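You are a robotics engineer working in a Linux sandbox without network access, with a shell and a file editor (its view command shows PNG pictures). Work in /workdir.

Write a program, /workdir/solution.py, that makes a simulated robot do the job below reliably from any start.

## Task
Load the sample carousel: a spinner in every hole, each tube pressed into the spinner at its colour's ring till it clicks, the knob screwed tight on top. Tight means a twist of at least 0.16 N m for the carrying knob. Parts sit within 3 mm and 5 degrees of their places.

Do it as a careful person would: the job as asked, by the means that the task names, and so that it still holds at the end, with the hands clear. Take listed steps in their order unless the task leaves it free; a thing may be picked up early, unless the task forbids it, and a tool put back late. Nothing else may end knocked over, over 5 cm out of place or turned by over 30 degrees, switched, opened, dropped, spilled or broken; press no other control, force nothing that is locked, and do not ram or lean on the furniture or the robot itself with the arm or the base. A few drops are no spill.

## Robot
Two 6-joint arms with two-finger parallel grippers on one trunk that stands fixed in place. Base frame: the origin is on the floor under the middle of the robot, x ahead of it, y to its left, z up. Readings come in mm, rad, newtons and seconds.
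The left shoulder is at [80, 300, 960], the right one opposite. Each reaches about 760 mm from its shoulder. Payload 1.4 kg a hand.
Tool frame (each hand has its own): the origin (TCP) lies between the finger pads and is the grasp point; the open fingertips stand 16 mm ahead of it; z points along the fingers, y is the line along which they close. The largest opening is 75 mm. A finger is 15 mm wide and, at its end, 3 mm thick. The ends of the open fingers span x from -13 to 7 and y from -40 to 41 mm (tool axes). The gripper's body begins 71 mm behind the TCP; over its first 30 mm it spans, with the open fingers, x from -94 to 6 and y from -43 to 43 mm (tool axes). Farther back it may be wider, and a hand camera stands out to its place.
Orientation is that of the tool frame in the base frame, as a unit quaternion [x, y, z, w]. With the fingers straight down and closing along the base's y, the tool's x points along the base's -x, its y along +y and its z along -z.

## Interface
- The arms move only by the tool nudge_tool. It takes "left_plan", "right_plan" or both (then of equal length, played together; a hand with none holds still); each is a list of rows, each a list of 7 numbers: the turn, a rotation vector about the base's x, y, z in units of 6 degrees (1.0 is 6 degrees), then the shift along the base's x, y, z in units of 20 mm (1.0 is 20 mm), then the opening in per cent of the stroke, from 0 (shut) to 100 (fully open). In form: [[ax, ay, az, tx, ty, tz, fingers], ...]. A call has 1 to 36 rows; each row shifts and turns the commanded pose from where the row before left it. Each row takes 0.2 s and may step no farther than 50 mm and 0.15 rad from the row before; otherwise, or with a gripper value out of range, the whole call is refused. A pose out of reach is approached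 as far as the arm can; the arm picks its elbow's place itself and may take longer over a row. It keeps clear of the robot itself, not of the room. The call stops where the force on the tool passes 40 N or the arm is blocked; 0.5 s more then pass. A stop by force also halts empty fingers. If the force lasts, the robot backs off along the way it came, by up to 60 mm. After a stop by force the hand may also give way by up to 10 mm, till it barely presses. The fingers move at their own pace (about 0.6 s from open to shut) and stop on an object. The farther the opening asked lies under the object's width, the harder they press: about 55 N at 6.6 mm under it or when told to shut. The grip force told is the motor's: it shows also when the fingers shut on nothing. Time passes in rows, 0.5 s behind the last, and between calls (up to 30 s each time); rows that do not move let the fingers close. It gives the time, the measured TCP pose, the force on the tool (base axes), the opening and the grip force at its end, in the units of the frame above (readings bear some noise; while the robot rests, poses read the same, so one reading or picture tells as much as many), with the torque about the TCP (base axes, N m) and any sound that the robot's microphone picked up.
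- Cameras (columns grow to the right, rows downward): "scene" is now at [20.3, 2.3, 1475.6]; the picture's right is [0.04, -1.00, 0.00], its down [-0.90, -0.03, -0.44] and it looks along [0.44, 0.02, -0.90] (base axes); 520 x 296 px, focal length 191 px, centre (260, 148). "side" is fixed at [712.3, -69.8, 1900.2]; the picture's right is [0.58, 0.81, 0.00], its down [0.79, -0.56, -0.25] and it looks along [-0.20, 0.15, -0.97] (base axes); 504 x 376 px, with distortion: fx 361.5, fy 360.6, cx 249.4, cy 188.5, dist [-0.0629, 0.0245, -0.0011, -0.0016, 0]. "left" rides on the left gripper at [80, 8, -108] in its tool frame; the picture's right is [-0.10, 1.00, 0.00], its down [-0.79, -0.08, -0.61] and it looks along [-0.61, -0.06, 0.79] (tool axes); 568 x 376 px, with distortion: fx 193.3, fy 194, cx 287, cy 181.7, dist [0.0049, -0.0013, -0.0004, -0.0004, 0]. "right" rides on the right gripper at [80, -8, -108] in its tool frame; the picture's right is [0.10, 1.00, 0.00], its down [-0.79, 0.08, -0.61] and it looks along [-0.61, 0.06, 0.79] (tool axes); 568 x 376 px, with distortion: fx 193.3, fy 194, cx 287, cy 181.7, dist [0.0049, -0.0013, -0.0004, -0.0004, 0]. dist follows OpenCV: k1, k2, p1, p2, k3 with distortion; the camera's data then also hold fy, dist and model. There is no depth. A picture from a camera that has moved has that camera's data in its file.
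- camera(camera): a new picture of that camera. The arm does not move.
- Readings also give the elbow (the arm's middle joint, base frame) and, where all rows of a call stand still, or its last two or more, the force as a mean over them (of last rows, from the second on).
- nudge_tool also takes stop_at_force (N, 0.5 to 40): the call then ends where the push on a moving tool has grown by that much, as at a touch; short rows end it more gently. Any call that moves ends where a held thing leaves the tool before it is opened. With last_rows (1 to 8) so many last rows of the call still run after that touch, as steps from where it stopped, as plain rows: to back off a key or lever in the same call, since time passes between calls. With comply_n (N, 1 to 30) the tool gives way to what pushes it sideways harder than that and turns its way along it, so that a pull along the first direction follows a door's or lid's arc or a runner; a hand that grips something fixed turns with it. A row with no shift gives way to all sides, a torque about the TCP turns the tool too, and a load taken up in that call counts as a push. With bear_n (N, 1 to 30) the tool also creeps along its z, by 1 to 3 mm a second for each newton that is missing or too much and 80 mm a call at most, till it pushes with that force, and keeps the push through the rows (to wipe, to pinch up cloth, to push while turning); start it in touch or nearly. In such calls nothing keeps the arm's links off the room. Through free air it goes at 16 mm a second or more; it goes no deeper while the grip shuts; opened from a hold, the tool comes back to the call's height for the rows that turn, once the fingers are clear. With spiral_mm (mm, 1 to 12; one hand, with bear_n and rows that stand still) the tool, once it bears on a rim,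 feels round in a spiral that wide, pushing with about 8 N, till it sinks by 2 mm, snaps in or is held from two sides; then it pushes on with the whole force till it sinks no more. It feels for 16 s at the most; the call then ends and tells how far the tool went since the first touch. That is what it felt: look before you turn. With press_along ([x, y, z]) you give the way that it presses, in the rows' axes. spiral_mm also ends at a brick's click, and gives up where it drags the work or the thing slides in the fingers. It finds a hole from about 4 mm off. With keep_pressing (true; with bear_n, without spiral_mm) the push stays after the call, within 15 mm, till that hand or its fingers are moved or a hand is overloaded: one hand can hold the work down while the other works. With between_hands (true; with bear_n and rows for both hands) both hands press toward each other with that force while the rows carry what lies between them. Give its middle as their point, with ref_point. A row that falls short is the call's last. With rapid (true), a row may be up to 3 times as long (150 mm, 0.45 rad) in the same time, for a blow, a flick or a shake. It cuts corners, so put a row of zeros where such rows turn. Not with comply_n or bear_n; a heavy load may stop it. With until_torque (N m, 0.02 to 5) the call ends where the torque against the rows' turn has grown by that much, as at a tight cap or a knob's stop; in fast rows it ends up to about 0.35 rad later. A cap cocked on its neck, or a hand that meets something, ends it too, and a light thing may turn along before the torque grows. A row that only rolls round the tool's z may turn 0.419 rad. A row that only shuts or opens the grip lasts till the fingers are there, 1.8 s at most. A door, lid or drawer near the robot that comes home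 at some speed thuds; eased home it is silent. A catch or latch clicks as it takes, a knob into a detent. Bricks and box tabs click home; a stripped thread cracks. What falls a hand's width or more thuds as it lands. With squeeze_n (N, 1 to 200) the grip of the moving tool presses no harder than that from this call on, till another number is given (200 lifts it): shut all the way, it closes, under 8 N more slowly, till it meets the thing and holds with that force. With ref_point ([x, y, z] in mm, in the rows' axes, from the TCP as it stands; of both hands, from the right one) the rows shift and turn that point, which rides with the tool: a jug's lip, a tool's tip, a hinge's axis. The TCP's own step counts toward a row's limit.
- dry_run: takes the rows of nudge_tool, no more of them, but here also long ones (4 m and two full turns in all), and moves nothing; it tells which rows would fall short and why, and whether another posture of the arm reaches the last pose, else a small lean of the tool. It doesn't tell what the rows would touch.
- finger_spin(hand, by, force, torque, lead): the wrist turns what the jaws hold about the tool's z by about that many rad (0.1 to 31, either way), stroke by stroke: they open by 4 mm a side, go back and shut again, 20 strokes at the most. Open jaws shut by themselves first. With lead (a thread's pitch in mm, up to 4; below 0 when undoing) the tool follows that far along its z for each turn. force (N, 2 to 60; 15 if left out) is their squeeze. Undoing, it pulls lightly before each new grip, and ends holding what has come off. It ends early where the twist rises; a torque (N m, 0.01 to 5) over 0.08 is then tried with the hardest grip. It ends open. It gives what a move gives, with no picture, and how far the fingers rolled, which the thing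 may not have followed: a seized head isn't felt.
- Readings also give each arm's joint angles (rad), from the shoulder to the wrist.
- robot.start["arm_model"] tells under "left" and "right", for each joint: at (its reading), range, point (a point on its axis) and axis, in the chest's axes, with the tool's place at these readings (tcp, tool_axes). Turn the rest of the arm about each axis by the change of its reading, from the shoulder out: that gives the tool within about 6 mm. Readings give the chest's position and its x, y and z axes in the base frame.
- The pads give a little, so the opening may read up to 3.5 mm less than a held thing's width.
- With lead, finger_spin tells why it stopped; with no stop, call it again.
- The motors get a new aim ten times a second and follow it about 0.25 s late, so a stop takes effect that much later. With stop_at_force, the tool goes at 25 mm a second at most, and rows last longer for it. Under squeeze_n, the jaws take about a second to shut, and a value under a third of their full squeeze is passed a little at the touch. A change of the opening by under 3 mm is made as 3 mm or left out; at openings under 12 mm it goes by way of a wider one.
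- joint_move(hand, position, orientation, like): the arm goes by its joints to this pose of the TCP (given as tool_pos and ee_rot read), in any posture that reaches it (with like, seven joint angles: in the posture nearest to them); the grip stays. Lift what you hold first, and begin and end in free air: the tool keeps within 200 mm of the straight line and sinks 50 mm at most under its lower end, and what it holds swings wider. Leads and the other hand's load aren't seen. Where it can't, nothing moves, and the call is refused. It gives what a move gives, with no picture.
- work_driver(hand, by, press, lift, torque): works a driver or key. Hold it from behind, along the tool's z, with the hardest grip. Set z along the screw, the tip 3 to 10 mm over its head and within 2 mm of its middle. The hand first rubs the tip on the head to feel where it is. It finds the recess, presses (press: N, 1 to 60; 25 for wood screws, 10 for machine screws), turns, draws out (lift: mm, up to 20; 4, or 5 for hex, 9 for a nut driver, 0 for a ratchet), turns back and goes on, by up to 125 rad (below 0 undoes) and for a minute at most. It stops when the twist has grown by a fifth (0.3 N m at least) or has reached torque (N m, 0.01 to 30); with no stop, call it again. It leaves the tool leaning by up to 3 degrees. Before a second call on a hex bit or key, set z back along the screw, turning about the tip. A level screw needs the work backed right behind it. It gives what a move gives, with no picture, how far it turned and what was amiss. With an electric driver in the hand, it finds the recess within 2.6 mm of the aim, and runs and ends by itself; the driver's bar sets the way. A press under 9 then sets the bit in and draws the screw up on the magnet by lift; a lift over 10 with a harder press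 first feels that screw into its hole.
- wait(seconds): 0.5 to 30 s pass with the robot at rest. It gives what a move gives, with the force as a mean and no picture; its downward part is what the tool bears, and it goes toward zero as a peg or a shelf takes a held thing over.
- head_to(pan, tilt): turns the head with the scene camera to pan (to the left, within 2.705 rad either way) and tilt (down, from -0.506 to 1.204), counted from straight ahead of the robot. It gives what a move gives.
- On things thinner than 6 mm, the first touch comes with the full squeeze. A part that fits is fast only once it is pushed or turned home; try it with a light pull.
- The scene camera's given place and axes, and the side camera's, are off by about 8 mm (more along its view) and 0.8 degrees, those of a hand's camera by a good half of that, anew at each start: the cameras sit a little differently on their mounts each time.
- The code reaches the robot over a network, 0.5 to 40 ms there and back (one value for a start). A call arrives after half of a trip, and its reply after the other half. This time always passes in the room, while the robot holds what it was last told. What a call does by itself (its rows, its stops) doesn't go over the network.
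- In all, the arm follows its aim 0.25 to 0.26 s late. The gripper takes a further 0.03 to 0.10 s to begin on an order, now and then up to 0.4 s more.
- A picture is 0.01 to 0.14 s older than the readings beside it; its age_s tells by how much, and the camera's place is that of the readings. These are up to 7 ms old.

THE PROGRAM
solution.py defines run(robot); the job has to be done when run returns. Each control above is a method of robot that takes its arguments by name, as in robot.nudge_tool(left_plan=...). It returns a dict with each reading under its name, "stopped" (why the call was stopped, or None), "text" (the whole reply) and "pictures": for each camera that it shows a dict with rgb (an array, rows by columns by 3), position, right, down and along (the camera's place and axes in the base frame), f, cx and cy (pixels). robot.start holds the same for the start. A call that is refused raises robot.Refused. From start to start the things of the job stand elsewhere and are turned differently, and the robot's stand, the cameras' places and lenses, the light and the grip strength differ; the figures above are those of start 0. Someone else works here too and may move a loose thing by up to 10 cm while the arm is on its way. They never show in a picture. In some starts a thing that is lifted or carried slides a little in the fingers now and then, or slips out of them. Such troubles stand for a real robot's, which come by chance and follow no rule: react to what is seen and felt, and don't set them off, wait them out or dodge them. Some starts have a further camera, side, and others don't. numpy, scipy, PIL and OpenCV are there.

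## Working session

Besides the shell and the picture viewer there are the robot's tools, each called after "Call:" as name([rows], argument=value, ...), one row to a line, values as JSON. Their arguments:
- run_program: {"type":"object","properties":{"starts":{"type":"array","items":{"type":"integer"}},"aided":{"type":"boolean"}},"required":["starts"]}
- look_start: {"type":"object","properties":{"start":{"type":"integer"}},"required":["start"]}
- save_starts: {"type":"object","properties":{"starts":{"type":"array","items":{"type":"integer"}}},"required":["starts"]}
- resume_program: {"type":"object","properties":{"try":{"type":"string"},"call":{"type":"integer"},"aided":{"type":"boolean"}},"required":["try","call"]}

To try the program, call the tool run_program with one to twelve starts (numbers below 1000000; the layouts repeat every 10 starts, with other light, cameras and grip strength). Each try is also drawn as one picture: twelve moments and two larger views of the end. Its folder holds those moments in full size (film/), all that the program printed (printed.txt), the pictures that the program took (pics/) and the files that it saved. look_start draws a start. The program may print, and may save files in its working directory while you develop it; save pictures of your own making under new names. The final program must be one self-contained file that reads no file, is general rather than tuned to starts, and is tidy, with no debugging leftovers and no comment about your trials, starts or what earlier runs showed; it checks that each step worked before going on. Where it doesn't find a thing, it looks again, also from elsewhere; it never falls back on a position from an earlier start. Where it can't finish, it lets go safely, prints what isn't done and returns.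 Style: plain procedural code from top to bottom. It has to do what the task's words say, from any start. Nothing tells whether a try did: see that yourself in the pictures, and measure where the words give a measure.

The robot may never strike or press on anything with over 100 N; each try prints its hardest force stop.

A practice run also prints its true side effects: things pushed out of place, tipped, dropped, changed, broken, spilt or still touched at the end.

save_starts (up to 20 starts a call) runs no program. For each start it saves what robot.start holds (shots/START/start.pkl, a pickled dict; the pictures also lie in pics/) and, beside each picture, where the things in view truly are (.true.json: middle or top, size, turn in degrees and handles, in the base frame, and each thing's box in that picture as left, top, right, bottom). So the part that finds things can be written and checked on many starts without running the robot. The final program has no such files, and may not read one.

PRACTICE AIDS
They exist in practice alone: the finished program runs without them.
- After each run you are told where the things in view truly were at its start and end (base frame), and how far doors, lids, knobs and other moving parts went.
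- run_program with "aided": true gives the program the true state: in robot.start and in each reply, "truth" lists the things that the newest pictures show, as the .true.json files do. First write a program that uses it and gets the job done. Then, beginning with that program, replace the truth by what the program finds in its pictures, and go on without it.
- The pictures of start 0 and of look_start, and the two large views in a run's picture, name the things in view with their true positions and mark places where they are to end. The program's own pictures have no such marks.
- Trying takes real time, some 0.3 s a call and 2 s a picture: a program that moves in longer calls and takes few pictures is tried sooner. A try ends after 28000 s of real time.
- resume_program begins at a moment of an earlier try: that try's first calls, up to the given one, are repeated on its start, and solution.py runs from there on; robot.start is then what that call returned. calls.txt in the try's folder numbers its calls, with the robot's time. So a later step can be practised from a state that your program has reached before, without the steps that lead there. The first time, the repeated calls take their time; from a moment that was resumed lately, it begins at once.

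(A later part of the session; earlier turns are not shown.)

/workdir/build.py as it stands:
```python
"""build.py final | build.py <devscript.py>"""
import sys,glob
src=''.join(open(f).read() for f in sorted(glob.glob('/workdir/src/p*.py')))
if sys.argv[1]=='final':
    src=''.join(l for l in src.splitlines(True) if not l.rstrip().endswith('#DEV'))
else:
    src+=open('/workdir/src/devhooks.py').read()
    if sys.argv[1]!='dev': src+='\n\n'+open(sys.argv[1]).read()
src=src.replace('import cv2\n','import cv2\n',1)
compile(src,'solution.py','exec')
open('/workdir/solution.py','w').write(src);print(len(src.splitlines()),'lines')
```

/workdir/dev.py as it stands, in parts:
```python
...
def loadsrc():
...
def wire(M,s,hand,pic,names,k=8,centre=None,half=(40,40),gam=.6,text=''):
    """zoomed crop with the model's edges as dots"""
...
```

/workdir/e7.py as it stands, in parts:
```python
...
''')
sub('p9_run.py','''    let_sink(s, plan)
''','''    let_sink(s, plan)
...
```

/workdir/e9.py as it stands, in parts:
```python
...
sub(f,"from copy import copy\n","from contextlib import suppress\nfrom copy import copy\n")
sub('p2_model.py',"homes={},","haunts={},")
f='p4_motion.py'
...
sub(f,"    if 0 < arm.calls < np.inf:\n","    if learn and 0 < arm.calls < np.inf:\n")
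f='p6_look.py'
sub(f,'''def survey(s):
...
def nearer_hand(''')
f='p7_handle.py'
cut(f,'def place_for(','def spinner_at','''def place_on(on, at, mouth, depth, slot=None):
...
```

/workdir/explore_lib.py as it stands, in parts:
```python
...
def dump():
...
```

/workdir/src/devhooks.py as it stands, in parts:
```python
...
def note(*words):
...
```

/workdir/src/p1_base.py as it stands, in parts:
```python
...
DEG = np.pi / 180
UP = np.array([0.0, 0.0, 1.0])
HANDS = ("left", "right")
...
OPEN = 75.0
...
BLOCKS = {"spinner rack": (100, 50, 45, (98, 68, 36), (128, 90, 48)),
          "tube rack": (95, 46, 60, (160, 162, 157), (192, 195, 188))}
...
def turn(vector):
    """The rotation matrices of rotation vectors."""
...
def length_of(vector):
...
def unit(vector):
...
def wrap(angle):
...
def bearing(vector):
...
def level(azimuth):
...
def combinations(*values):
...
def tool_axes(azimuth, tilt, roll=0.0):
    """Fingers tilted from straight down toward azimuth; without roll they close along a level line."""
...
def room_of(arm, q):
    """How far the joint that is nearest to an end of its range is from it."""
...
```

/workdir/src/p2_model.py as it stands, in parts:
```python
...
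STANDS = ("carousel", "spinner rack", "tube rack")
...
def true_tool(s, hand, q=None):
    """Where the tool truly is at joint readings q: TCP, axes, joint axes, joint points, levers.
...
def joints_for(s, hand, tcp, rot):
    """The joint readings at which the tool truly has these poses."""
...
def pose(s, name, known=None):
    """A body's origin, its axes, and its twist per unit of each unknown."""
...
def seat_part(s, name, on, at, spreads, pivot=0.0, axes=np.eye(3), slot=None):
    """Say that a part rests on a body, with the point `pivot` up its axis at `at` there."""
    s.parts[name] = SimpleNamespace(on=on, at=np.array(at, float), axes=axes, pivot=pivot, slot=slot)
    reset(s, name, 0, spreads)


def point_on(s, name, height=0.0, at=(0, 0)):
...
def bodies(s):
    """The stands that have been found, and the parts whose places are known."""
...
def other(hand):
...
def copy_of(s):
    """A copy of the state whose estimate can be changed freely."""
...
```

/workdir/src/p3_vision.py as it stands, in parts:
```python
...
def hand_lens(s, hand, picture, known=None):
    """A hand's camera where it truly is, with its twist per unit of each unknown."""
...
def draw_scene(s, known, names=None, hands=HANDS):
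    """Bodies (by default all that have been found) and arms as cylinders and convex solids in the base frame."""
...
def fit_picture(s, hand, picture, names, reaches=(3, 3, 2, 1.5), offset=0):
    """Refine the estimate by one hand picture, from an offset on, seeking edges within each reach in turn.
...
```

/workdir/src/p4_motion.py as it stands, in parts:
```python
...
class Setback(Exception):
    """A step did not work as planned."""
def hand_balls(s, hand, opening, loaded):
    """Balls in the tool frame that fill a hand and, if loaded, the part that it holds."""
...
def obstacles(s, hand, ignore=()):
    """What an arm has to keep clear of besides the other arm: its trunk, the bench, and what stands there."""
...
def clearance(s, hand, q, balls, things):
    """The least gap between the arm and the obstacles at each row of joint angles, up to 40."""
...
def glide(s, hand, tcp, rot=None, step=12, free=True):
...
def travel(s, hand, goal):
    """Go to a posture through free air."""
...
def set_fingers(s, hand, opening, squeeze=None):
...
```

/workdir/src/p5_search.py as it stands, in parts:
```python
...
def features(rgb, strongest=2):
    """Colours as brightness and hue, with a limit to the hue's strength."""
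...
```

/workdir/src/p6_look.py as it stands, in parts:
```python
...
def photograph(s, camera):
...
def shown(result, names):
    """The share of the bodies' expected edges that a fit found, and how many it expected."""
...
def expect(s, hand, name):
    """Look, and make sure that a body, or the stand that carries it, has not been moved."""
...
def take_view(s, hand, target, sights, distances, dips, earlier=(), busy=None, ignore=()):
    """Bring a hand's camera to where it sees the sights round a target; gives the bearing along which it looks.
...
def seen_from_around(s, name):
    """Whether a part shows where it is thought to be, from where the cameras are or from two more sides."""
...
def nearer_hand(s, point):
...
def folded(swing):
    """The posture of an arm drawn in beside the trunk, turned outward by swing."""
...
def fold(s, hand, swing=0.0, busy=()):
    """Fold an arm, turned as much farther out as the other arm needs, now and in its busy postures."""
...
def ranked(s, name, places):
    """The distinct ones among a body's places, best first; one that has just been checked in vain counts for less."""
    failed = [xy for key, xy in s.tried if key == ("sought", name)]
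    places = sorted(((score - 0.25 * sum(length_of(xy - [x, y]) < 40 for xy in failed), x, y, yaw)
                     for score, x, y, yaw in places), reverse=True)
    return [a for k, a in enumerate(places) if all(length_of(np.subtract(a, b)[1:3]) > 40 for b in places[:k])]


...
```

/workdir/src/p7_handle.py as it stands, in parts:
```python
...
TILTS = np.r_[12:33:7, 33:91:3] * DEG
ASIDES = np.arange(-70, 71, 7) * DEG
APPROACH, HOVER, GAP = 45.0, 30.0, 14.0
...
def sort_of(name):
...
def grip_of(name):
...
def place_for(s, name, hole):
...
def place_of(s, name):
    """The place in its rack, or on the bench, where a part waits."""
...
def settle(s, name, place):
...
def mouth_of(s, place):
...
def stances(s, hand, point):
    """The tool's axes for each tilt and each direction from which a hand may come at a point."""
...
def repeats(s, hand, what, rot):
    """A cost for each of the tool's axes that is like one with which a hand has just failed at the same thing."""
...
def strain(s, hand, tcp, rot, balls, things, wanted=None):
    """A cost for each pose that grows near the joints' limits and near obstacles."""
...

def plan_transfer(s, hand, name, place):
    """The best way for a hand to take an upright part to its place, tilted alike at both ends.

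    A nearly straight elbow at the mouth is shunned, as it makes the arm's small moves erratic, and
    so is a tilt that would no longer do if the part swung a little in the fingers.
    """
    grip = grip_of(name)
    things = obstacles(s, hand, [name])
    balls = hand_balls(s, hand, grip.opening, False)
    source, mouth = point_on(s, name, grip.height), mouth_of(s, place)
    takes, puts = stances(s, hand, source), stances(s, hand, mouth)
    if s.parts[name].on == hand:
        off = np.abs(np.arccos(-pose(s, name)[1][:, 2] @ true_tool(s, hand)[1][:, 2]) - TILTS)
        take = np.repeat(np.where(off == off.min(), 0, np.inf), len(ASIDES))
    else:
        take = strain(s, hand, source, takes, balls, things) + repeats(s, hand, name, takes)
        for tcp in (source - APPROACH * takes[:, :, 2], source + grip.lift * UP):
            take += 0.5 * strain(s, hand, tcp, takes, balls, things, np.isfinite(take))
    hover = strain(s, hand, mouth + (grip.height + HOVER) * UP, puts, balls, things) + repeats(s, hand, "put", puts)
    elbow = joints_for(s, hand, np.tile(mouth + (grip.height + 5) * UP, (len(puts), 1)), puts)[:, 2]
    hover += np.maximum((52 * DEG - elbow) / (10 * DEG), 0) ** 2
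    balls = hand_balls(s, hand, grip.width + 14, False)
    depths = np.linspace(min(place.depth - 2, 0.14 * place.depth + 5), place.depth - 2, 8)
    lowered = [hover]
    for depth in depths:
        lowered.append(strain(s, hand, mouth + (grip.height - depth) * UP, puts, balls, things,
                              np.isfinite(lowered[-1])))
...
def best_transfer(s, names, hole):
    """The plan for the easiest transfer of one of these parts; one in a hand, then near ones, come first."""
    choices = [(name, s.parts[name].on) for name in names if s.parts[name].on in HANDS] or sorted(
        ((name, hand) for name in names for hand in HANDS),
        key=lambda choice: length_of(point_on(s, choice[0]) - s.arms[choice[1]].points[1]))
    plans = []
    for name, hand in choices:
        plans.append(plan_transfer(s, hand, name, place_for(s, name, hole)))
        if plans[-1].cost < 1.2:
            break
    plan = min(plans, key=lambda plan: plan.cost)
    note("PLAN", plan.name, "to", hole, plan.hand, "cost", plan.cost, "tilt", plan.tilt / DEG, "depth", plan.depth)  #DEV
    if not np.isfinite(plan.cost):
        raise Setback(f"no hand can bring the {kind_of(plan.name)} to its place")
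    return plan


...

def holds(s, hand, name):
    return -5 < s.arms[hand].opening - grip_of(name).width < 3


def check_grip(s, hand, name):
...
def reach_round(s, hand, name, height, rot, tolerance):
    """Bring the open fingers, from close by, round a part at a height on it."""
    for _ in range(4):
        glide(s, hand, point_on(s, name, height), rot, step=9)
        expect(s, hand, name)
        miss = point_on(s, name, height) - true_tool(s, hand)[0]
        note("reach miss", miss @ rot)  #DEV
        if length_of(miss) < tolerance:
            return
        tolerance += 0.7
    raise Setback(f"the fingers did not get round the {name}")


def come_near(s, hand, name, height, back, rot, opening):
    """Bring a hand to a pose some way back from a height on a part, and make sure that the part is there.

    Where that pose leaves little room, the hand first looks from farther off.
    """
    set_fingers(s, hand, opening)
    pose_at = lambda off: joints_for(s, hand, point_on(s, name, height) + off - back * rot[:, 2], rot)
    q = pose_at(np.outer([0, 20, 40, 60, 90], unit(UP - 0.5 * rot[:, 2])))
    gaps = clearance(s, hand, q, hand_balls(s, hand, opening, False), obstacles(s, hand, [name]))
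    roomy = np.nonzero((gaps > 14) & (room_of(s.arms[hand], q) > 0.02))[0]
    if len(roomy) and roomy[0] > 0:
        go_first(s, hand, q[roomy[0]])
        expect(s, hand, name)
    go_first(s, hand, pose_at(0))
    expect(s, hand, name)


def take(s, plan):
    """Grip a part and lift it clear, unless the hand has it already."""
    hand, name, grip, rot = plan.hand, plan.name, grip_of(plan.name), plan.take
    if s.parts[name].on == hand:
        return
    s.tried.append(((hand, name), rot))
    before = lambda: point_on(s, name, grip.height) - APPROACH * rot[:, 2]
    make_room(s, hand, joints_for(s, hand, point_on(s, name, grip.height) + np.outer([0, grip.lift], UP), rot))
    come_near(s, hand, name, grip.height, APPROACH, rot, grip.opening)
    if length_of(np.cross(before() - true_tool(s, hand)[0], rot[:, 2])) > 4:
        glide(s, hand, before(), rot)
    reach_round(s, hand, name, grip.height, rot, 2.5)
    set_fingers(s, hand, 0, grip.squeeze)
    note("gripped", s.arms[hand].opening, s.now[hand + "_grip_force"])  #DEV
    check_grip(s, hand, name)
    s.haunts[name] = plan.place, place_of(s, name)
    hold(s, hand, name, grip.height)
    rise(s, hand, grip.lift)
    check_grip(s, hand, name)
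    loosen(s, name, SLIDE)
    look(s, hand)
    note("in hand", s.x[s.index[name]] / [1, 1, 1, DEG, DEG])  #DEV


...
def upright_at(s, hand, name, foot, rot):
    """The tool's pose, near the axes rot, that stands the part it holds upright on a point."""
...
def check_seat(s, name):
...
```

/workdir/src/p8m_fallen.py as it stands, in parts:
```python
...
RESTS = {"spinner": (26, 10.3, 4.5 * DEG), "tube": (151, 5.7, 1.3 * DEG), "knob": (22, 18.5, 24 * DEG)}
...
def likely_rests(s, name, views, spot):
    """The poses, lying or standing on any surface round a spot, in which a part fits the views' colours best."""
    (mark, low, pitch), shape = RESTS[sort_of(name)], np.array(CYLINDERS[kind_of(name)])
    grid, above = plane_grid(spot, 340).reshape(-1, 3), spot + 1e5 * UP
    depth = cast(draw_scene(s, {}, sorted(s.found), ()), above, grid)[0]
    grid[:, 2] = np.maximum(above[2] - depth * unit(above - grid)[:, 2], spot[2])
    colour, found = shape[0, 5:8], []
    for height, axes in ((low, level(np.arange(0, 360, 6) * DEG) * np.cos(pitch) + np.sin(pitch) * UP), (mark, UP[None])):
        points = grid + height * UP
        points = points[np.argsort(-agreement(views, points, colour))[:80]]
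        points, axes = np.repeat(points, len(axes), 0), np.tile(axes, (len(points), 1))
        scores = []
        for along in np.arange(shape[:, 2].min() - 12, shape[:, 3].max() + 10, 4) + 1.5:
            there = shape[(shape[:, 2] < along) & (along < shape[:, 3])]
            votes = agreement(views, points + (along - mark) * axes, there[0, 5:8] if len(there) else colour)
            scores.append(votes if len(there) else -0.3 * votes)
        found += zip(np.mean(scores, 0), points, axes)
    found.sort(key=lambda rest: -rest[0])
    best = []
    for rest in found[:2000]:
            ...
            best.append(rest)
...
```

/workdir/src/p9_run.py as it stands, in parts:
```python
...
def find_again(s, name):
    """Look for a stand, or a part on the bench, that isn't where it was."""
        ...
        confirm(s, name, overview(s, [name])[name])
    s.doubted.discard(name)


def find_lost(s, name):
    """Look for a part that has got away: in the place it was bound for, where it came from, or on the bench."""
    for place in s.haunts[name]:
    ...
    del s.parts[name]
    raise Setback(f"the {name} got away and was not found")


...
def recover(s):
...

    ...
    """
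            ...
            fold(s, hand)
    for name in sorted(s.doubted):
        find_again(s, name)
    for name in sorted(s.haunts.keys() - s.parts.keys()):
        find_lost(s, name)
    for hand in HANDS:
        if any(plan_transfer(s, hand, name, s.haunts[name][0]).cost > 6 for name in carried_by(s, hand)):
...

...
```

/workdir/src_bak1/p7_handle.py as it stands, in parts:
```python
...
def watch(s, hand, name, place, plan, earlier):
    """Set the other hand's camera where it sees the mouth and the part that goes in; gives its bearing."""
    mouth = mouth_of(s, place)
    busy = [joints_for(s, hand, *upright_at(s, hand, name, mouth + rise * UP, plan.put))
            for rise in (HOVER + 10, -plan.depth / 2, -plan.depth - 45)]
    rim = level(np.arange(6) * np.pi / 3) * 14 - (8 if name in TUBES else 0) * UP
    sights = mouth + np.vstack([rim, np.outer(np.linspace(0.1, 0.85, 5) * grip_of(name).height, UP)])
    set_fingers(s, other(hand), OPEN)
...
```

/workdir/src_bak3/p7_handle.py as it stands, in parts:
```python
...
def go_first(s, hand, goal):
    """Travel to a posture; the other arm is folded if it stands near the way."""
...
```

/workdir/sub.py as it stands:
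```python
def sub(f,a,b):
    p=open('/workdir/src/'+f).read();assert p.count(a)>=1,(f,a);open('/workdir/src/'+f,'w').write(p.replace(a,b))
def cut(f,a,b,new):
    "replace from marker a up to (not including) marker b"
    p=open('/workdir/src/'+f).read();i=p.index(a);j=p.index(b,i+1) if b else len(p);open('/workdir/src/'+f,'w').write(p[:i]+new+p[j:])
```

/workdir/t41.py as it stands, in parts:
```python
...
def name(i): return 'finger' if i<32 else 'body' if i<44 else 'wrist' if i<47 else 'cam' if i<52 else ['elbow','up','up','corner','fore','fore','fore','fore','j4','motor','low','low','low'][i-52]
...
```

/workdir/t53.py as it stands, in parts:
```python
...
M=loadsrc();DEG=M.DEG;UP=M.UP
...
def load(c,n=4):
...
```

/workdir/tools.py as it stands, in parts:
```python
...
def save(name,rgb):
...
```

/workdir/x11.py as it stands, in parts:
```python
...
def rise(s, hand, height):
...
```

```bash
cd /workdir && cat > ed.py <<'E'
from sub import *
cut('p8m_fallen.py','''        found += zip(np.mean(scores, 0), points, axes)''',None,'''        found += np.column_stack([np.mean(scores, 0), points, axes]).tolist()
    return ranked(s, name, sorted(found, reverse=True)[:1500])


def lay(s, name, point, axis):
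    """Say that a fallen part rests with the height that is sought at a point; its x axis is down if it lies."""
    lies = axis[2] < 0.9
    across = unit(np.cross(UP, axis)) if lies else np.array([0.0, 1.0, 0.0])
    spreads = [1.5, 6, 6, 0.15, 0.04] if lies else [6, 6, 1.5, 0.01, 0.01]
    seat_part(s, name, "bench", point - point_on(s, "bench"), spreads, RESTS[sort_of(name)][0],
              np.column_stack([np.cross(across, axis), across, axis]))
    s.parts[name].fallen = True
''')
sub('p6_look.py','''    places = sorted(((score - 0.25 * sum(length_of(xy - [x, y]) < 40 for xy in failed), x, y, yaw)
                     for score, x, y, yaw in places), reverse=True)''','''    places = sorted(((score - 0.25 * sum(length_of(xy - place[:2]) < 40 for xy in failed), *place)
                     for score, *place in places), reverse=True)''')
sub('p2_model.py','pivot=pivot, slot=slot)','pivot=pivot, slot=slot, fallen=False)')
E
python ed.py; cat > t54.py <<'E'
from t53 import *
tiles=[]
for c in cases:
    t=c['true']
    if t and t['centre'][2]<700 or c['call']>140 and not t or c['start']==9 and c['call']>90: continue
    s,views,raw=load(c);t0=time.time();name=c['name']
    r=M.likely_rests(s,name,views,c['at']*[1,1,0]+M.pose(s,'bench')[0])
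    L={'spinner':74,'tube':181,'knob':30}[M.sort_of(name)];txt=[]
    for j,(sc,*p) in enumerate(r[:3]):
        sh=[];best=(-1,)
        for v,cam,pic in raw:
            u=M.copy_of(v);M.lay(u,name,np.array(p[:3]),np.array(p[3:]))
            a,n=M.shown(M.fit_picture(u,cam,pic,[name]),[name]);sh.append('%d/%d'%(a*n,n))
            if a*n>best[0]: best=(a*n,u,cam,pic)
        _,u,cam,pic=best;mid=M.point_on(u,name,L/2)
        txt.append('%.2f %s %s'%(sc,'d%.0f'%np.linalg.norm(mid-t['centre']) if t else '',' '.join(sh)))
        if j==0:
            w=wire(M,u,cam,pic,[name],k=2,centre=np.array(p[:3]),half=(40,35),text='%d/%d'%(c['start'],c['call']));z=np.zeros((140,160,3),'u1');z[:w.shape[0],:w.shape[1]]=w[:140,:160];tiles.append(z)
    print(c['start'],c['call'],name[:7],' | '.join(txt),'%.0fs'%(time.time()-t0))
while len(tiles)%7: tiles.append(tiles[0]*0)
save('a.png',np.vstack([np.hstack(tiles[i:i+7]) for i in range(0,len(tiles),7)]))
E
python t54.py
```

```text
0 44 spinner 1.09 d6 62/89 58/63 49/59 57/67 | 0.16 d81 7/25 10/24 5/20 8/39 | 0.11 d145 9/31 14/80 19/72 21/80 2s
0 72 black t 0.79  30/30 12/12 29/30 15/30 | 0.59  10/34 8/36 7/38 0/0 | 0.59  5/21 4/21 10/24 8/14 2s
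0 95 spinner 1.15 d3 51/73 46/89 41/71 0/0 | 0.76 d220 46/66 73/110 62/84 5/5 2s
0 120 red tub 0.44 d4 32/32 32/32 34/35 30/34 | 0.05 d186 4/5 2/21 3/21 3/16 | 0.04 d347 0/0 0/0 0/0 0/0 3s
0 144 spinner 1.17 d4 54/65 44/90 41/79 40/80 | 1.01 d149 27/78 6/40 12/39 23/55 | 0.84 d204 36/65 53/79 0/0 61/81 2s
1 44 spinner 0.98 d8 30/89 43/69 39/56 43/97 | 0.20 d368 4/29 4/21 4/31 10/60 | 0.19 d410 0/8 7/23 5/20 10/31 3s
1 71 purple  0.22 d15 11/16 0/0 31/38 34/42 | 0.06 d318 2/13 0/0 3/20 2/2 | 0.06 d297 0/0 1/10 0/0 2/2 3s
1 97 spinner 0.93 d396 23/33 20/70 0/0 28/70 | 0.90 d7 53/89 42/66 55/67 67/74 | 0.17 d127 2/23 4/63 16/37 9/36 2s
1 121 yellow  0.69 d14 26/32 30/36 35/38 31/32 | 0.05 d299 0/3 1/1 2/7 3/3 | 0.05 d249 0/0 0/5 1/9 1/8 4s
1 144 spinner 0.57 d16 3/6 25/70 6/40 66/97 | 0.26 d414 0/0 0/0 0/0 18/46 | 0.19 d347 2/7 0/0 0/0 3/9 2s
1 171 knob 1.51 d13 11/31 14/45 15/40 15/34 | 1.22 d178 7/13 4/8 0/0 2/6 2s
3 43 spinner 1.15 d7 12/75 19/80 26/82 21/78 2s
3 67 black t 0.72  9/28 5/22 4/8 7/25 | 0.57  7/32 6/25 0/0 9/29 | 0.50  23/23 25/26 24/28 13/20 2s
3 95 spinner 1.22 d4 87/112 0/0 70/74 62/70 | 1.04 d194 17/90 19/87 24/80 28/82 | 0.33 d211 2/50 5/7 19/66 11/32 2s
3 145 spinner 1.38 d11 35/70 39/62 38/57 44/63 | 0.85 d170 0/0 0/0 59/69 65/70 2s
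4 46 spinner 0.39 d15 21/58 4/7 5/8 2/2 | 0.25 d219 13/71 17/62 0/0 7/63 | 0.22 d274 0/0 3/15 0/0 1/19 2s
4 72 black t 0.77  32/32 19/20 14/14 29/30 | 0.61  4/6 6/20 8/22 1/6 | 0.52  4/24 2/27 2/22 3/27 2s
4 96 spinner 1.18 d3 22/54 32/64 35/54 28/52 | 0.67 d214 0/0 19/80 19/44 13/51 2s
4 122 yellow  0.51 d9 34/40 22/29 33/38 28/38 | 0.18 d292 0/0 6/17 0/0 0/0 | 0.07 d160 4/7 0/18 2/2 2/9 3s
4 146 spinner 1.25 d12 67/87 13/24 67/98 55/87 2s
7 49 spinner 1.20 d20 34/85 26/35 54/83 63/92 2s
7 98 spinner 1.55 d22 33/71 28/85 44/72 52/74 | 1.21 d71 40/94 36/56 58/92 51/90 2s
7 124 black t 0.61  25/30 24/30 24/28 28/30 | 0.60  8/30 8/32 12/28 7/32 | 0.59  0/4 4/9 6/18 4/17 2s
7 149 spinner 1.55 d309 45/94 34/66 43/66 55/73 | 1.35 d241 25/86 30/70 37/70 39/92 2s
9 53 spinner 0.10  0/51 0/0 0/0 0/0 | 0.08  23/70 28/73 0/0 0/0 | 0.07  23/71 25/75 0/0 0/0 2s
9 74 black t 0.57  0/10 4/18 0/28 4/30 | 0.54  5/32 0/33 9/38 3/32 | 0.49  0/24 0/0 0/30 2/30 2s
```

View /workdir/v/a.png

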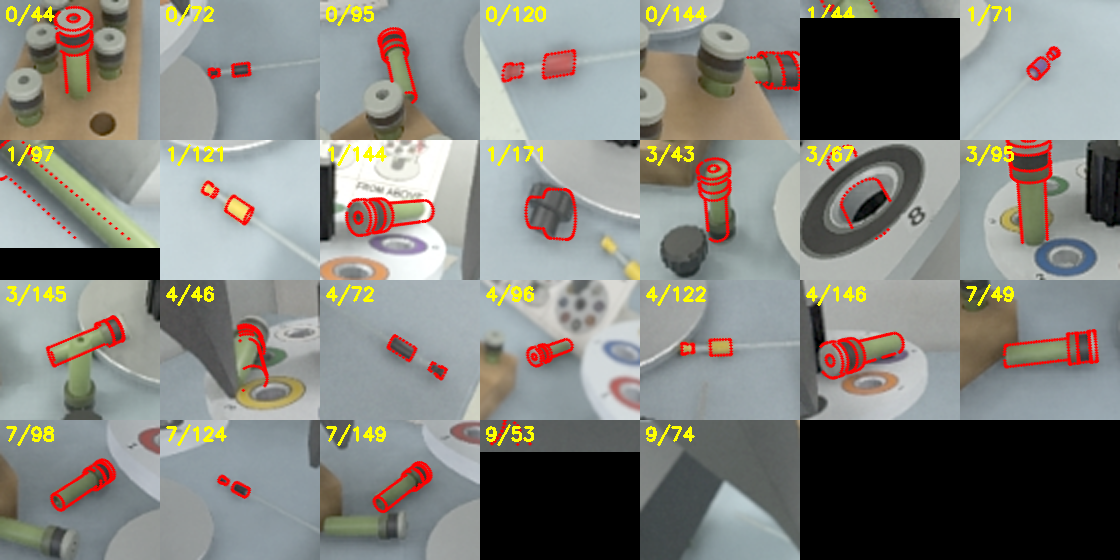

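```bash
cd /workdir && cat >> src/p8m_fallen.py <<'E'


def best_rest(s, name, shots, spot):
    """The point and axis of the likely rest whose edges show best in some pictures, if enough of them do."""
    views = [(hand_lens(view, hand, picture), draw_scene(view, {}),
              features(cv2.GaussianBlur(picture["rgb"].astype(np.float32), (0, 0), 0.7))) for view, hand, picture in shots]
    best = 30, None
    for rest in likely_rests(s, name, views, spot)[:5]:
        fits = []
        for view, hand, picture in shots:
            trial = copy_of(view)
            lay(trial, name, np.array(rest[1:4]), np.array(rest[4:]))
            share, count = shown(fit_picture(trial, hand, picture, [name]), [name])
            fits.append((share * count * (share > 0.45), trial))
        found, trial = sum(fit[0] for fit in fits), max(fits, key=lambda fit: fit[0])[1]
        note("REST", np.array(rest), np.array([fit[0] for fit in fits]))  #DEV
        if found > best[0]:
            best = found, (point_on(trial, name, RESTS[sort_of(name)][0]), pose(trial, name)[1][:, 2])
    return best[1]


def find_fallen(s, name):
    """Search with both hands' cameras round the way that a part was to take."""
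    ends, shots = [mouth_of(s, place) * [1, 1, 0] + point_on(s, "bench") for place in s.haunts[name]], []
    for spot in (np.mean(ends, 0), *ends):
        earlier = []
        for hand in 2 * HANDS:
            with suppress(Setback):
                fold(s, other(hand))
                earlier.append(take_view(s, hand, spot, spot + 120 * level(np.arange(8) * np.pi / 4),
                                         [380, 450, 550], [58, 48, 38], earlier))
                picture = photograph(s, hand)
                fit_picture(s, hand, picture, sorted(bodies(s)))
                shots.append((copy_of(s), hand, picture))
        rest = shots and best_rest(s, name, shots, spot)
        if rest:
            lay(s, name, *rest)
            if seen_from_around(s, name):
                return
            del s.parts[name]
    raise Setback(f"the {name} got away and was not found")


def turn_round(s, name):
    """Take a lying part in any grip and lay it on a free spot nearby, with its foot more toward the robot."""
    grip, hand = grip_of(name), nearer_hand(s, point_on(s, name))
    takes = pose(s, name)[1] @ tool_axes(*combinations([-0.2, 0, 0.2], np.arange(62, 119, 7) * DEG, [0, np.pi]))
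    costs = take_costs(s, hand, name, takes)
    if not np.isfinite(costs.min()):
        raise Setback(f"the {name} lies where no hand can take it")
    take(s, SimpleNamespace(hand=hand, name=name, take=takes[costs.argmin()], place=s.haunts[name][0]))
    (tcp, rot), mark = true_tool(s, hand)[:2], RESTS[sort_of(name)][0]
    ahead, aside, heading = combinations(np.arange(-200, 121, 40), np.arange(-200, 201, 40), np.arange(-70, 71, 35) * DEG)
    spots = tcp + np.column_stack([ahead, aside, 0 * ahead]) @ turn(bearing(tcp) * UP).T
    spots[:, 2] += point_on(s, "bench")[2] + grip.width / 2 + 15 - point_on(s, name, grip.height)[2]
    heading += bearing(spots - s.arms[hand].points[0]) - bearing(pose(s, name)[1][:, 2])
    rots = turn(np.outer(heading, UP)) @ rot
    nearest = min(length_of(point_on(s, stand)[:2]) for stand in STANDS)
    costs = length_of(spots - tcp) / 400 + strain(s, hand, spots, rots, hand_balls(s, hand, OPEN, True), obstacles(s, hand),
                                                 length_of(spots[:, :2]) > min(nearest - 40, length_of(tcp[:2]) - 1))
    k = costs.argmin()
    note("TURN ROUND", costs[k], spots[k], heading[k] / DEG)  #DEV
    if not np.isfinite(costs[k]):
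        raise Setback(f"there is no room to turn the {name} round")
    go_first(s, hand, joints_for(s, hand, spots[k] + 10 * UP, rots[k]))
    glide(s, hand, spots[k] - 16 * UP, rots[k], step=5, free=False)
    lay(s, name, point_on(s, name, mark), pose(s, name)[1][:, 2])
    set_fingers(s, hand, grip.opening)
    rise(s, hand, 50)
    check_seat(s, name)
E
cat > ed.py <<'E'
from sub import *
sub('p7_handle.py','''def plan_transfer(s, hand, name, place):
    """The best way for a hand to take an upright part to its place, tilted alike at both ends.
''','''def lies(s, name):
    return s.parts[name].fallen and pose(s, name)[1][2, 2] < 0.9


def grip_point(s, name, height):
    """The point at a height on a part; over one that lies, it leaves room for the fingertips."""
    return point_on(s, name, height) + lies(s, name) * (19 - grip_of(name).width / 2) * UP


def take_costs(s, hand, name, takes):
    """A cost for each of the tool's axes with which a hand may take a part."""
    grip = grip_of(name)
    things, balls = obstacles(s, hand, [name]), hand_balls(s, hand, grip.opening, False)
    source = grip_point(s, name, grip.height)
    costs = strain(s, hand, source, takes, balls, things) + repeats(s, hand, name, takes)
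    for tcp in (source - APPROACH * takes[:, :, 2], source + grip.lift * UP):
        costs += 0.5 * strain(s, hand, tcp, takes, balls, things, np.isfinite(costs))
    return costs


def plan_transfer(s, hand, name, place):
    """The best way for a hand to take a part to its place, tilted alike against the part at both ends.
''')
sub('p7_handle.py','''    source, mouth = point_on(s, name, grip.height), mouth_of(s, place)
    takes, puts = stances(s, hand, source), stances(s, hand, mouth)
''','''    mouth = mouth_of(s, place)
    takes, puts = stances(s, hand, point_on(s, name, grip.height)), stances(s, hand, mouth)
    if lies(s, name):
        takes = pose(s, name)[1] @ tool_axes(*combinations(TILTS, ASIDES)[::-1])
''')
sub('p7_handle.py','''        take = strain(s, hand, source, takes, balls, things) + repeats(s, hand, name, takes)
        for tcp in (source - APPROACH * takes[:, :, 2], source + grip.lift * UP):
            take += 0.5 * strain(s, hand, tcp, takes, balls, things, np.isfinite(take))
    hover''','''        take = take_costs(s, hand, name, takes)
    hover''')
sub('p7_handle.py','''    """The plan for the easiest transfer of one of these parts; one in a hand, then near ones, come first."""
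''','''    """The plan for the easiest transfer of one of these parts: one in a hand, else a fallen one, else a near one."""
    names = [name for name in names if s.parts[name].fallen] or names
''')
sub('p7_handle.py','''axis]))


def holds''','''axis]))
    s.doubted.discard(name)


def holds''')
sub('p7_handle.py','''        glide(s, hand, point_on(s, name, height), rot, step=9)
        expect(s, hand, name)
        miss = point_on(s, name, height) - true_tool(s, hand)[0]''','''        glide(s, hand, grip_point(s, name, height), rot, step=9)
        expect(s, hand, name)
        miss = grip_point(s, name, height) - true_tool(s, hand)[0]''')
sub('p7_handle.py','''joints_for(s, hand, point_on(s, name, height) + off - back''','''joints_for(s, hand, grip_point(s, name, height) + off - back''')
sub('p7_handle.py','''before = lambda: point_on(s, name, grip.height) - APPROACH''','''before = lambda: grip_point(s, name, grip.height) - APPROACH''')
sub('p7_handle.py','''    reach_round(s, hand, name, grip.height, rot, 2.5)
''','''    reach_round(s, hand, name, grip.height, rot, 2.5)
    if lies(s, name):
        glide(s, hand, grip_point(s, name, grip.height) - 6 * UP, rot, step=3, free=False)
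''')
sub('p7_handle.py','''    s.haunts[name] = plan.place, place_of(s, name)
''','''    s.haunts[name] = plan.place, s.haunts[name][1] if s.parts[name].fallen else place_of(s, name)
''')
sub('p9_run.py','''    """Look for a part that has got away: in the place it was bound for, where it came from, or on the bench."""''','''    """Look for a part that has got away: in the place it was bound for, where it came from, or wherever it fell."""''')
sub('p9_run.py','''    raise Setback(f"the {name} got away and was not found")
''','''    find_fallen(s, name)
''')
sub('p9_run.py','''    for name in sorted(s.doubted):
        find_again(s, name)
    for name in sorted(s.haunts.keys() - s.parts.keys()):
        find_lost(s, name)
''','''    s.parts = {name: part for name, part in s.parts.items() if not (part.fallen and name in s.doubted)}
    s.doubted &= bodies(s)
    for name in sorted(s.doubted):
        find_again(s, name)
    for name, (place, _) in sorted(s.haunts.items()):
        if name not in s.parts:
            find_lost(s, name)
        if lies(s, name) and all(plan_transfer(s, hand, name, place).cost > 12 for hand in HANDS):
            turn_round(s, name)
''')
E
python ed.py; cat > t55.py <<'E'
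from t53 import *
for c in cases:
    t=c['true']
    if t and t['centre'][2]<700 or c['call']>140 and not t or c['start']==9 or c['name']=='knob': continue
    s,views,raw=load(c);t0=time.time();name=c['name']
    rest=M.best_rest(s,name,raw,c['at']*[1,1,0]+M.pose(s,'bench')[0])
    if not rest: print(c['start'],c['call'],name,'none');continue
    M.lay(s,name,*rest);s.tried=[]
    for h in M.HANDS: s.arms[h].q=M.folded(0.)
    hole=1
    if name in M.TUBES:
        n=[n for n in M.SPINNERS if n in s.parts][0];M.settle(s,n,M.place_for(s,n,hole))
    P=[M.plan_transfer(s,h,name,M.place_for(s,name,hole)) for h in M.HANDS]
    hd=[M.wrap(M.bearing(rest[1])-M.bearing(rest[0]-s.arms[h].points[0]))/DEG for h in M.HANDS]
    takes=M.pose(s,name)[1]@M.tool_axes(*M.combinations([-0.2,0,0.2],np.arange(62,119,7)*DEG,[0,np.pi]))
    print(c['start'],c['call'],name[:7],rest[0].round(),'lies' if M.lies(s,name) else 'up','head %.0f %.0f'%tuple(hd),' '.join('%.1f t%.0f'%(p.cost,p.tilt/DEG) for p in P),'any',' '.join('%.1f'%M.take_costs(s,h,name,takes).min() for h in M.HANDS),'%.0fs'%(time.time()-t0))
E
python t55.py
```

```text
0 44 spinner [479. 313. 812.] up head 135 81 0.3 t51 0.4 t81 any 0.0 inf 4s
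0 72 black t [ 573. -105.  749.] lies head 102 42 inf t12 inf t12 any inf inf 2s
0 95 spinner [487. 317. 814.] up head -3 -56 0.3 t51 0.4 t84 any 0.0 inf 3s
0 120 red tub [357. -12. 748.] lies head -169 100 inf t12 2.9 t87 any 2.3 2.1 4s
0 144 spinner [485. 132. 753.] lies head -141 152 inf t12 inf t12 any inf inf 3s
1 44 spinner [ 415. -121.  749.] lies head 76 -1 inf t12 2.6 t87 any inf 2.5 4s
1 71 purple  [723. -81. 747.] lies head 51 3 inf t12 inf t12 any inf inf 3s
1 97 spinner [526. 278. 813.] up head 102 48 0.3 t51 0.3 t78 any 0.0 inf 3s
1 121 yellow  [528. -53. 746.] lies head 129 64 inf t12 inf t12 any inf inf 5s
1 144 spinner [707.  -0. 885.] lies head -169 141 inf t12 inf t12 any inf inf 3s
3 43 spinner 5 none
3 67 black t [ 690. -307.  744.] lies head 7 -36 inf t12 inf t12 any inf inf 3s
3 95 spinner [572. 152. 900.] up head 175 117 0.3 t51 0.4 t66 any 0.0 0.2 3s
3 145 spinner [493. 155. 750.] lies head -29 -94 inf t12 inf t12 any inf inf 3s
4 46 spinner 5 none
4 72 black t [371. -48. 745.] lies head -134 139 inf t12 inf t12 any 2.2 2.2 3s
4 96 spinner [689. 266. 750.] lies head -175 140 inf t12 inf t12 any inf inf 3s
4 122 yellow  [552. -63. 745.] lies head 132 70 inf t12 inf t12 any inf inf 5s
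4 146 spinner [619. -18. 885.] lies head 178 121 inf t12 inf t12 any inf inf 2s
7 49 spinner [502. 179. 750.] lies head -43 -106 inf t12 inf t12 any inf inf 2s
7 98 spinner [503. 180. 748.] lies head -42 -105 inf t12 inf t12 any inf inf 3s
7 124 black t [ 651. -105.  743.] lies head 64 11 inf t12 inf t12 any inf inf 3s
7 149 spinner [583. 208. 747.] lies head 22 -32 inf t12 inf t12 any 1.9 inf 3s
```

```bash
cd /workdir && cat > t56.py <<'E'
from t53 import *
import os
store=[]
for c in cases:
    t=c['true']
    if t and t['centre'][2]<700 or c['call']>140 and not t or c['start']==9 or c['name']=='knob': continue
    s,views,raw=load(c);name=c['name']
    if t:   # keep the candidate nearest to the truth
        r=M.likely_rests(s,name,views,c['at']*[1,1,0]+M.pose(s,'bench')[0])[:4]
        r=min(r,key=lambda r:np.linalg.norm(np.array(r[1:4])-t['centre']));rest=np.array(r[1:4]),np.array(r[4:])
    else: rest=M.best_rest(s,name,raw,c['at']*[1,1,0]+M.pose(s,'bench')[0])
    M.lay(s,name,*rest);s.tried=[]
    for h in M.HANDS: s.arms[h].q=M.folded(0.)
    if M.lies(s,name): store.append((c['start'],c['call'],name,s))
pickle.dump(store,open('lying.pkl','wb'))
E
python t56.py; cat > t57.py <<'E'
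from dev import *
M=loadsrc();DEG=M.DEG;UP=M.UP
for st,call,name,s in pickle.load(open('lying.pkl','rb')):
    out=[]
    aside,tilt,roll=M.combinations(np.arange(-42,43,7)*DEG,np.arange(41,140,7)*DEG,[0,np.pi])
    takes=M.pose(s,name)[1]@M.tool_axes(aside,tilt,roll)
    g=M.grip_of(name);h0,o0=g.height,g.opening
    for H,op,lift in ((h0,o0,0),(h0,g.width+10,3),)+(((40,27,0),(15,27,0)) if name in M.SPINNERS else ((177,18,0),(100,16,0),(30,16,0))):
        g.height,g.opening=H,op;best=(np.inf,)
        for h in M.HANDS:
            gp=M.grip_point
            def f(s,n,H):
                p=M.point_on(s,n,H);p[2]=M.point_on(s,n,h0)[2]+19-g.width/2+lift;return p
            M.grip_point=f
            c=M.take_costs(s,h,name,takes);k=c.argmin();M.grip_point=gp
            best=min(best,(c[k],h[0],aside[k]/DEG,tilt[k]/DEG,roll[k]/np.pi))
        out.append('%3.1f %s a%3.0f t%3.0f r%d'%best if np.isfinite(best[0]) else '-'.ljust(17))
    g.height,g.opening=h0,o0
    p=M.point_on(s,name,h0);print(st,call,name[:3],p.round(),'r%.0f'%np.linalg.norm((p-M.point_on(s,'carousel'))[:2]),'|'.join(out))
E
python t57.py
```

```text
0 72 bla [ 573. -105.  749.] r128 -                |-                |-                |2.7 r a  0 t111 r0|2.5 r a  0 t 83 r0
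0 95 spi [671. 166. 756.] r169 -                |-                |-                |-                
0 120 red [356. -14. 748.] r228 1.8 l a  0 t 41 r1|0.7 l a  0 t 41 r1|2.1 l a  0 t 90 r1|1.8 l a  0 t 41 r1|2.4 r a  0 t 62 r0
0 144 spi [454. 117. 756.] r157 1.5 r a  0 t 41 r1|0.7 r a  0 t 41 r1|2.3 r a  7 t 41 r1|-                
1 44 spi [447. -95. 753.] r230 1.7 r a  0 t 90 r0|0.7 r a  0 t 90 r0|1.6 r a  0 t 83 r0|1.7 r a  0 t132 r0
1 71 pur [722. -82. 747.] r153 -                |-                |-                |-                |-                
1 121 yel [529. -54. 746.] r143 3.8 r a  0 t139 r0|2.5 r a -7 t 83 r1|-                |2.8 r a  0 t111 r0|-                
1 144 spi [676.  26. 890.] r45 -                |-                |-                |-                
3 67 bla [ 690. -307.  744.] r403 -                |-                |3.4 r a  0 t139 r0|-                |-                
3 145 spi [516. 124. 753.] r71 -                |-                |-                |-                
4 46 spi [711.  42. 890.] r103 -                |-                |-                |2.6 l a 14 t139 r0
4 72 bla [371. -48. 745.] r254 2.2 r a  0 t 90 r1|0.9 r a  0 t 90 r1|2.2 r a  0 t 90 r1|1.9 r a  0 t 41 r1|2.2 r a  0 t 41 r1
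4 96 spi [653. 262. 753.] r221 1.9 l a  0 t 55 r1|1.2 l a  0 t 55 r1|-                |-                
4 122 yel [550. -62. 745.] r123 -                |-                |-                |2.5 r a  0 t132 r0|2.3 r a  0 t 90 r1
4 146 spi [585.  -2. 888.] r54 -                |2.0 l a-14 t 41 r1|-                |-                
7 49 spi [529. 150. 753.] r131 -                |-                |-                |-                
7 98 spi [624. 206. 751.] r165 -                |-                |1.8 l a  0 t118 r0|1.8 l a  0 t118 r0
7 124 bla [ 651. -105.  743.] r154 -                |-                |-                |-                |-                
7 149 spi [551. 162. 751.] r132 -                |-                |-                |-                
```

```bash
cd /workdir && cat > ed.py <<'E'
from sub import *
sub('p7_handle.py','(19 - grip_of(name).width / 2) * UP','(22 - grip_of(name).width / 2) * UP')
sub('p7_handle.py','grip.height) - 6 * UP, rot, step=3','grip.height) - 9 * UP, rot, step=3')
cut('p8m_fallen.py','''    grip, hand = grip_of(name), nearer_hand''','''    (tcp, rot), mark =''','''    grip = grip_of(name)
    takes = pose(s, name)[1] @ tool_axes(*combinations(np.arange(-14, 15, 7) * DEG, np.arange(41, 140, 7) * DEG, [0, np.pi]))
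    cost, hand, k = min((cost, hand, k) for hand in HANDS for k, cost in enumerate(take_costs(s, hand, name, takes)))
    if not np.isfinite(cost):
        raise Setback(f"the {name} lies where no hand can take it")
    take(s, SimpleNamespace(hand=hand, name=name, take=takes[k], place=s.haunts[name][0]))
''')
E
python ed.py; cat > t57.py <<'E'
from dev import *
M=loadsrc();DEG=M.DEG;UP=M.UP
for st,call,name,s in pickle.load(open('lying.pkl','rb')):
    takes=M.pose(s,name)[1]@M.tool_axes(*M.combinations(np.arange(-14,15,7)*DEG,np.arange(41,140,7)*DEG,[0,np.pi]))
    print(st,call,name[:3],'%.1f'%min(M.take_costs(s,h,name,takes).min() for h in M.HANDS),end='; ')
E
python t57.py; cat > x13.py <<'E'
_set_in, _steps_of = set_in, steps_of
_dropped = set()
_rng = np.random.default_rng(int(_os.getcwd().split("start")[-1]) if "start" in _os.getcwd() else 0)
def set_in(s, plan):
    if plan.place.on in BLOCKS or (sort_of(plan.name), plan.place.slot) in _dropped:
        return _set_in(s, plan)
    _dropped.add((sort_of(plan.name), plan.place.slot))
    hand, arm = plan.hand, s.arms[plan.hand]
    fold(s, other(hand))
    for _ in range(60):
        c = point_on(s, "carousel")
        foot = c + turn(bearing(c) * UP) @ [_rng.uniform(-210, -150), _rng.uniform(-90, 90), _rng.uniform(25, 50)]
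        rot = tool_axes(bearing(foot - arm.points[0]) + _rng.uniform(-0.5, 0.5), plan.tilt)
        tcp, rot = upright_at(s, hand, plan.name, foot, rot)
        rot = turn(_rng.normal(size=3) * 0.25) @ rot
        goal = joints_for(s, hand, tcp, rot)
        if room_of(arm, goal) > 0.1 and clearance(s, hand, goal, hand_balls(s, hand, 50, True), obstacles(s, hand))[0] > 12:
            break
    else:
        return _set_in(s, plan)
    travel(s, hand, goal)
    set_fingers(s, hand, 50)
    note("DROP", plan.name, foot)
    rise(s, hand, 60)
    set_fingers(s, hand, 0)
    raise Setback("dropped")
def steps_of(s):
    steps = _steps_of(s)
    return [steps[5], steps[7], steps[18], steps[19]]
E
python build.py x13.py; sed -n 1,60p mock.py
```

```text
0 72 bla inf; 0 95 spi inf; 0 120 red 0.7; 0 144 spi 1.4; 1 44 spi 0.7; 1 71 pur inf; 1 121 yel 2.8; 1 144 spi inf; 3 67 bla inf; 3 145 spi inf; 4 46 spi inf; 4 72 bla 0.9; 4 96 spi 1.2; 4 122 yel inf; 4 146 spi inf; 7 49 spi inf; 7 98 spi inf; 7 124 bla inf; 7 149 spi inf; 2519 lines
"offline logic test: ideal vision, backlash-type friction"
from t5 import *
import os
class Mock:
    class Refused(Exception): pass
    def __init__(m,s):
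        m.s=s; m.start=s.now; m.q={h:s.arms[h].q.copy() for h in M.HANDS}; m.cmd={h:M.forward(s.arms[h],s.arms[h].q)[:2] for h in M.HANDS}
        m.open={h:75. for h in M.HANDS}; m.n=0; m.rows=0; m.turned=0; m.grip={h:None for h in M.HANDS}; m.mingap=99
    def reply(m,**k):
        m.n+=1;o=dict(text='',stopped=None,**k)
        for h in M.HANDS:
            o[h+'_joint angles']=np.insert(m.q[h],2,0); o[h+'_opening']=m.open[h]; o[h+'_grip_force']=0; o[h+'_ft_force']=[0,0,0]
            o[h+'_wrist_torque']=[0,0,0.4*(m.turned>5*6.28)]
        return o
    def joint_move(m,hand,position,like,orientation):
        m.cmd[hand]=M.forward(m.s.arms[hand],np.delete(like,2))[:2]; return m.reply()
    def nudge_tool(m,left_plan=None,right_plan=None,**k):
        h='left' if left_plan else 'right';s=m.s;arm=s.arms[h];rows=np.array(left_plan or right_plan);m.rows+=len(rows)
        assert len(rows)<=36 and M.length_of(rows[:,3:6]).max()<=2.5 and M.length_of(rows[:,:3]).max()*6*M.DEG<=.15
        tcp,rot=m.cmd[h];extra={}
        for r in rows:
            tcp=tcp+20*r[3:6];rot=M.turn(r[:3]*6*M.DEG)@rot
            c=M.inverse(arm,tcp,rot)
            if M.length_of(M.forward(arm,c)[0]-tcp)>3: print('OUT OF REACH',h,tcp)
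            m.cmd[h]=tcp,rot;lag=M.lag_at(types.SimpleNamespace(**{**vars(arm),'lag':M.LAG,'local_lag':0}),m.q[h])
            q=np.clip(m.q[h],c-lag[1],c-lag[0]);g=m.grip[h]
            if g and g in M.TUBES and s.parts[g].on in M.SPINNERS: extra['heard']='snap'
            elif g=='knob' and s.parts[g].on=='carousel':
                d=-M.wrap(M.bearing(M.forward(arm,q)[1][:,2])-M.bearing(M.forward(arm,m.q[h])[1][:,2]));m.turned+=d;m.q[h]=q
                s.x[s.index['knob'][2]]=max(-7.7,-m.turned/6.28*1.6)
            else: m.q[h]=q
            want=r[6]*.75
            if want<1 and m.grip[h]: pass
            elif want<1:
                p=M.true_tool(s,h,m.q[h])[0];near=[(99,None)]
                for n in s.parts:
                    o,ax,_=M.pose(s,n);z=(p-o)@ax[:,2]
                    if 0<z<(185 if n in M.TUBES else 78): near.append((M.length_of(p-o-z*ax[:,2]),n))
                d,n=min(near);m.grip[h]=n if d<8 else None;m.open[h]=M.grip_of(n).width if d<8 else 0
            else: m.open[h]=want;m.grip[h]=None
        return m.reply(**extra)
    def head_to(m,**k): return m.reply()
M.photograph=lambda s,c:(setattr(s.robot,'n',s.robot.n+1),None)[1]
M.fit_picture=lambda s,h,p,names,*a:{n:(.8,60) for n in names}
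M.fit_glass=lambda *a:100
def scene(k,dx=0,dy=0):
    s=mk(k);s.robot=Mock(s);s.x[s.index['carousel'][:2]]+=[dx,dy]
    c=M.point_on(s,'carousel');s.middle=c
    back=M.unit(np.cross(M.point_on(s,'spinner rack')-M.point_on(s,'tube rack'),M.UP));back*=np.sign(back@c)
    s.walls.append([*-back,back@c+150])
    M.put(s,'knob',{0:(416,97),1:(438,95),3:(402,132),6:(456,-12),8:(423,30),9:(267,285)}.get(k,(c-175*back)[:2]),0)
    for h,arm in s.arms.items(): M.follow(s,h,M.between(arm.q,arm.q-[0,.4,0,0,0,0],25)); M.fold(s,h)
    return s
if __name__=='__main__':
    M.Logged=lambda r:r; M.survey=M.lift_hands=lambda s:None
    for a in sys.argv[1:]:
        t=time.time();s=scene(*map(int,a.split(',')));M.new_state=(lambda f:lambda r:s if r is s.robot else f(r))(M.new_state)
        M.run(s.robot);print(a,'calls',s.robot.n,'rows',s.robot.rows,'%.0fs'%(time.time()-t),flush=True)
```

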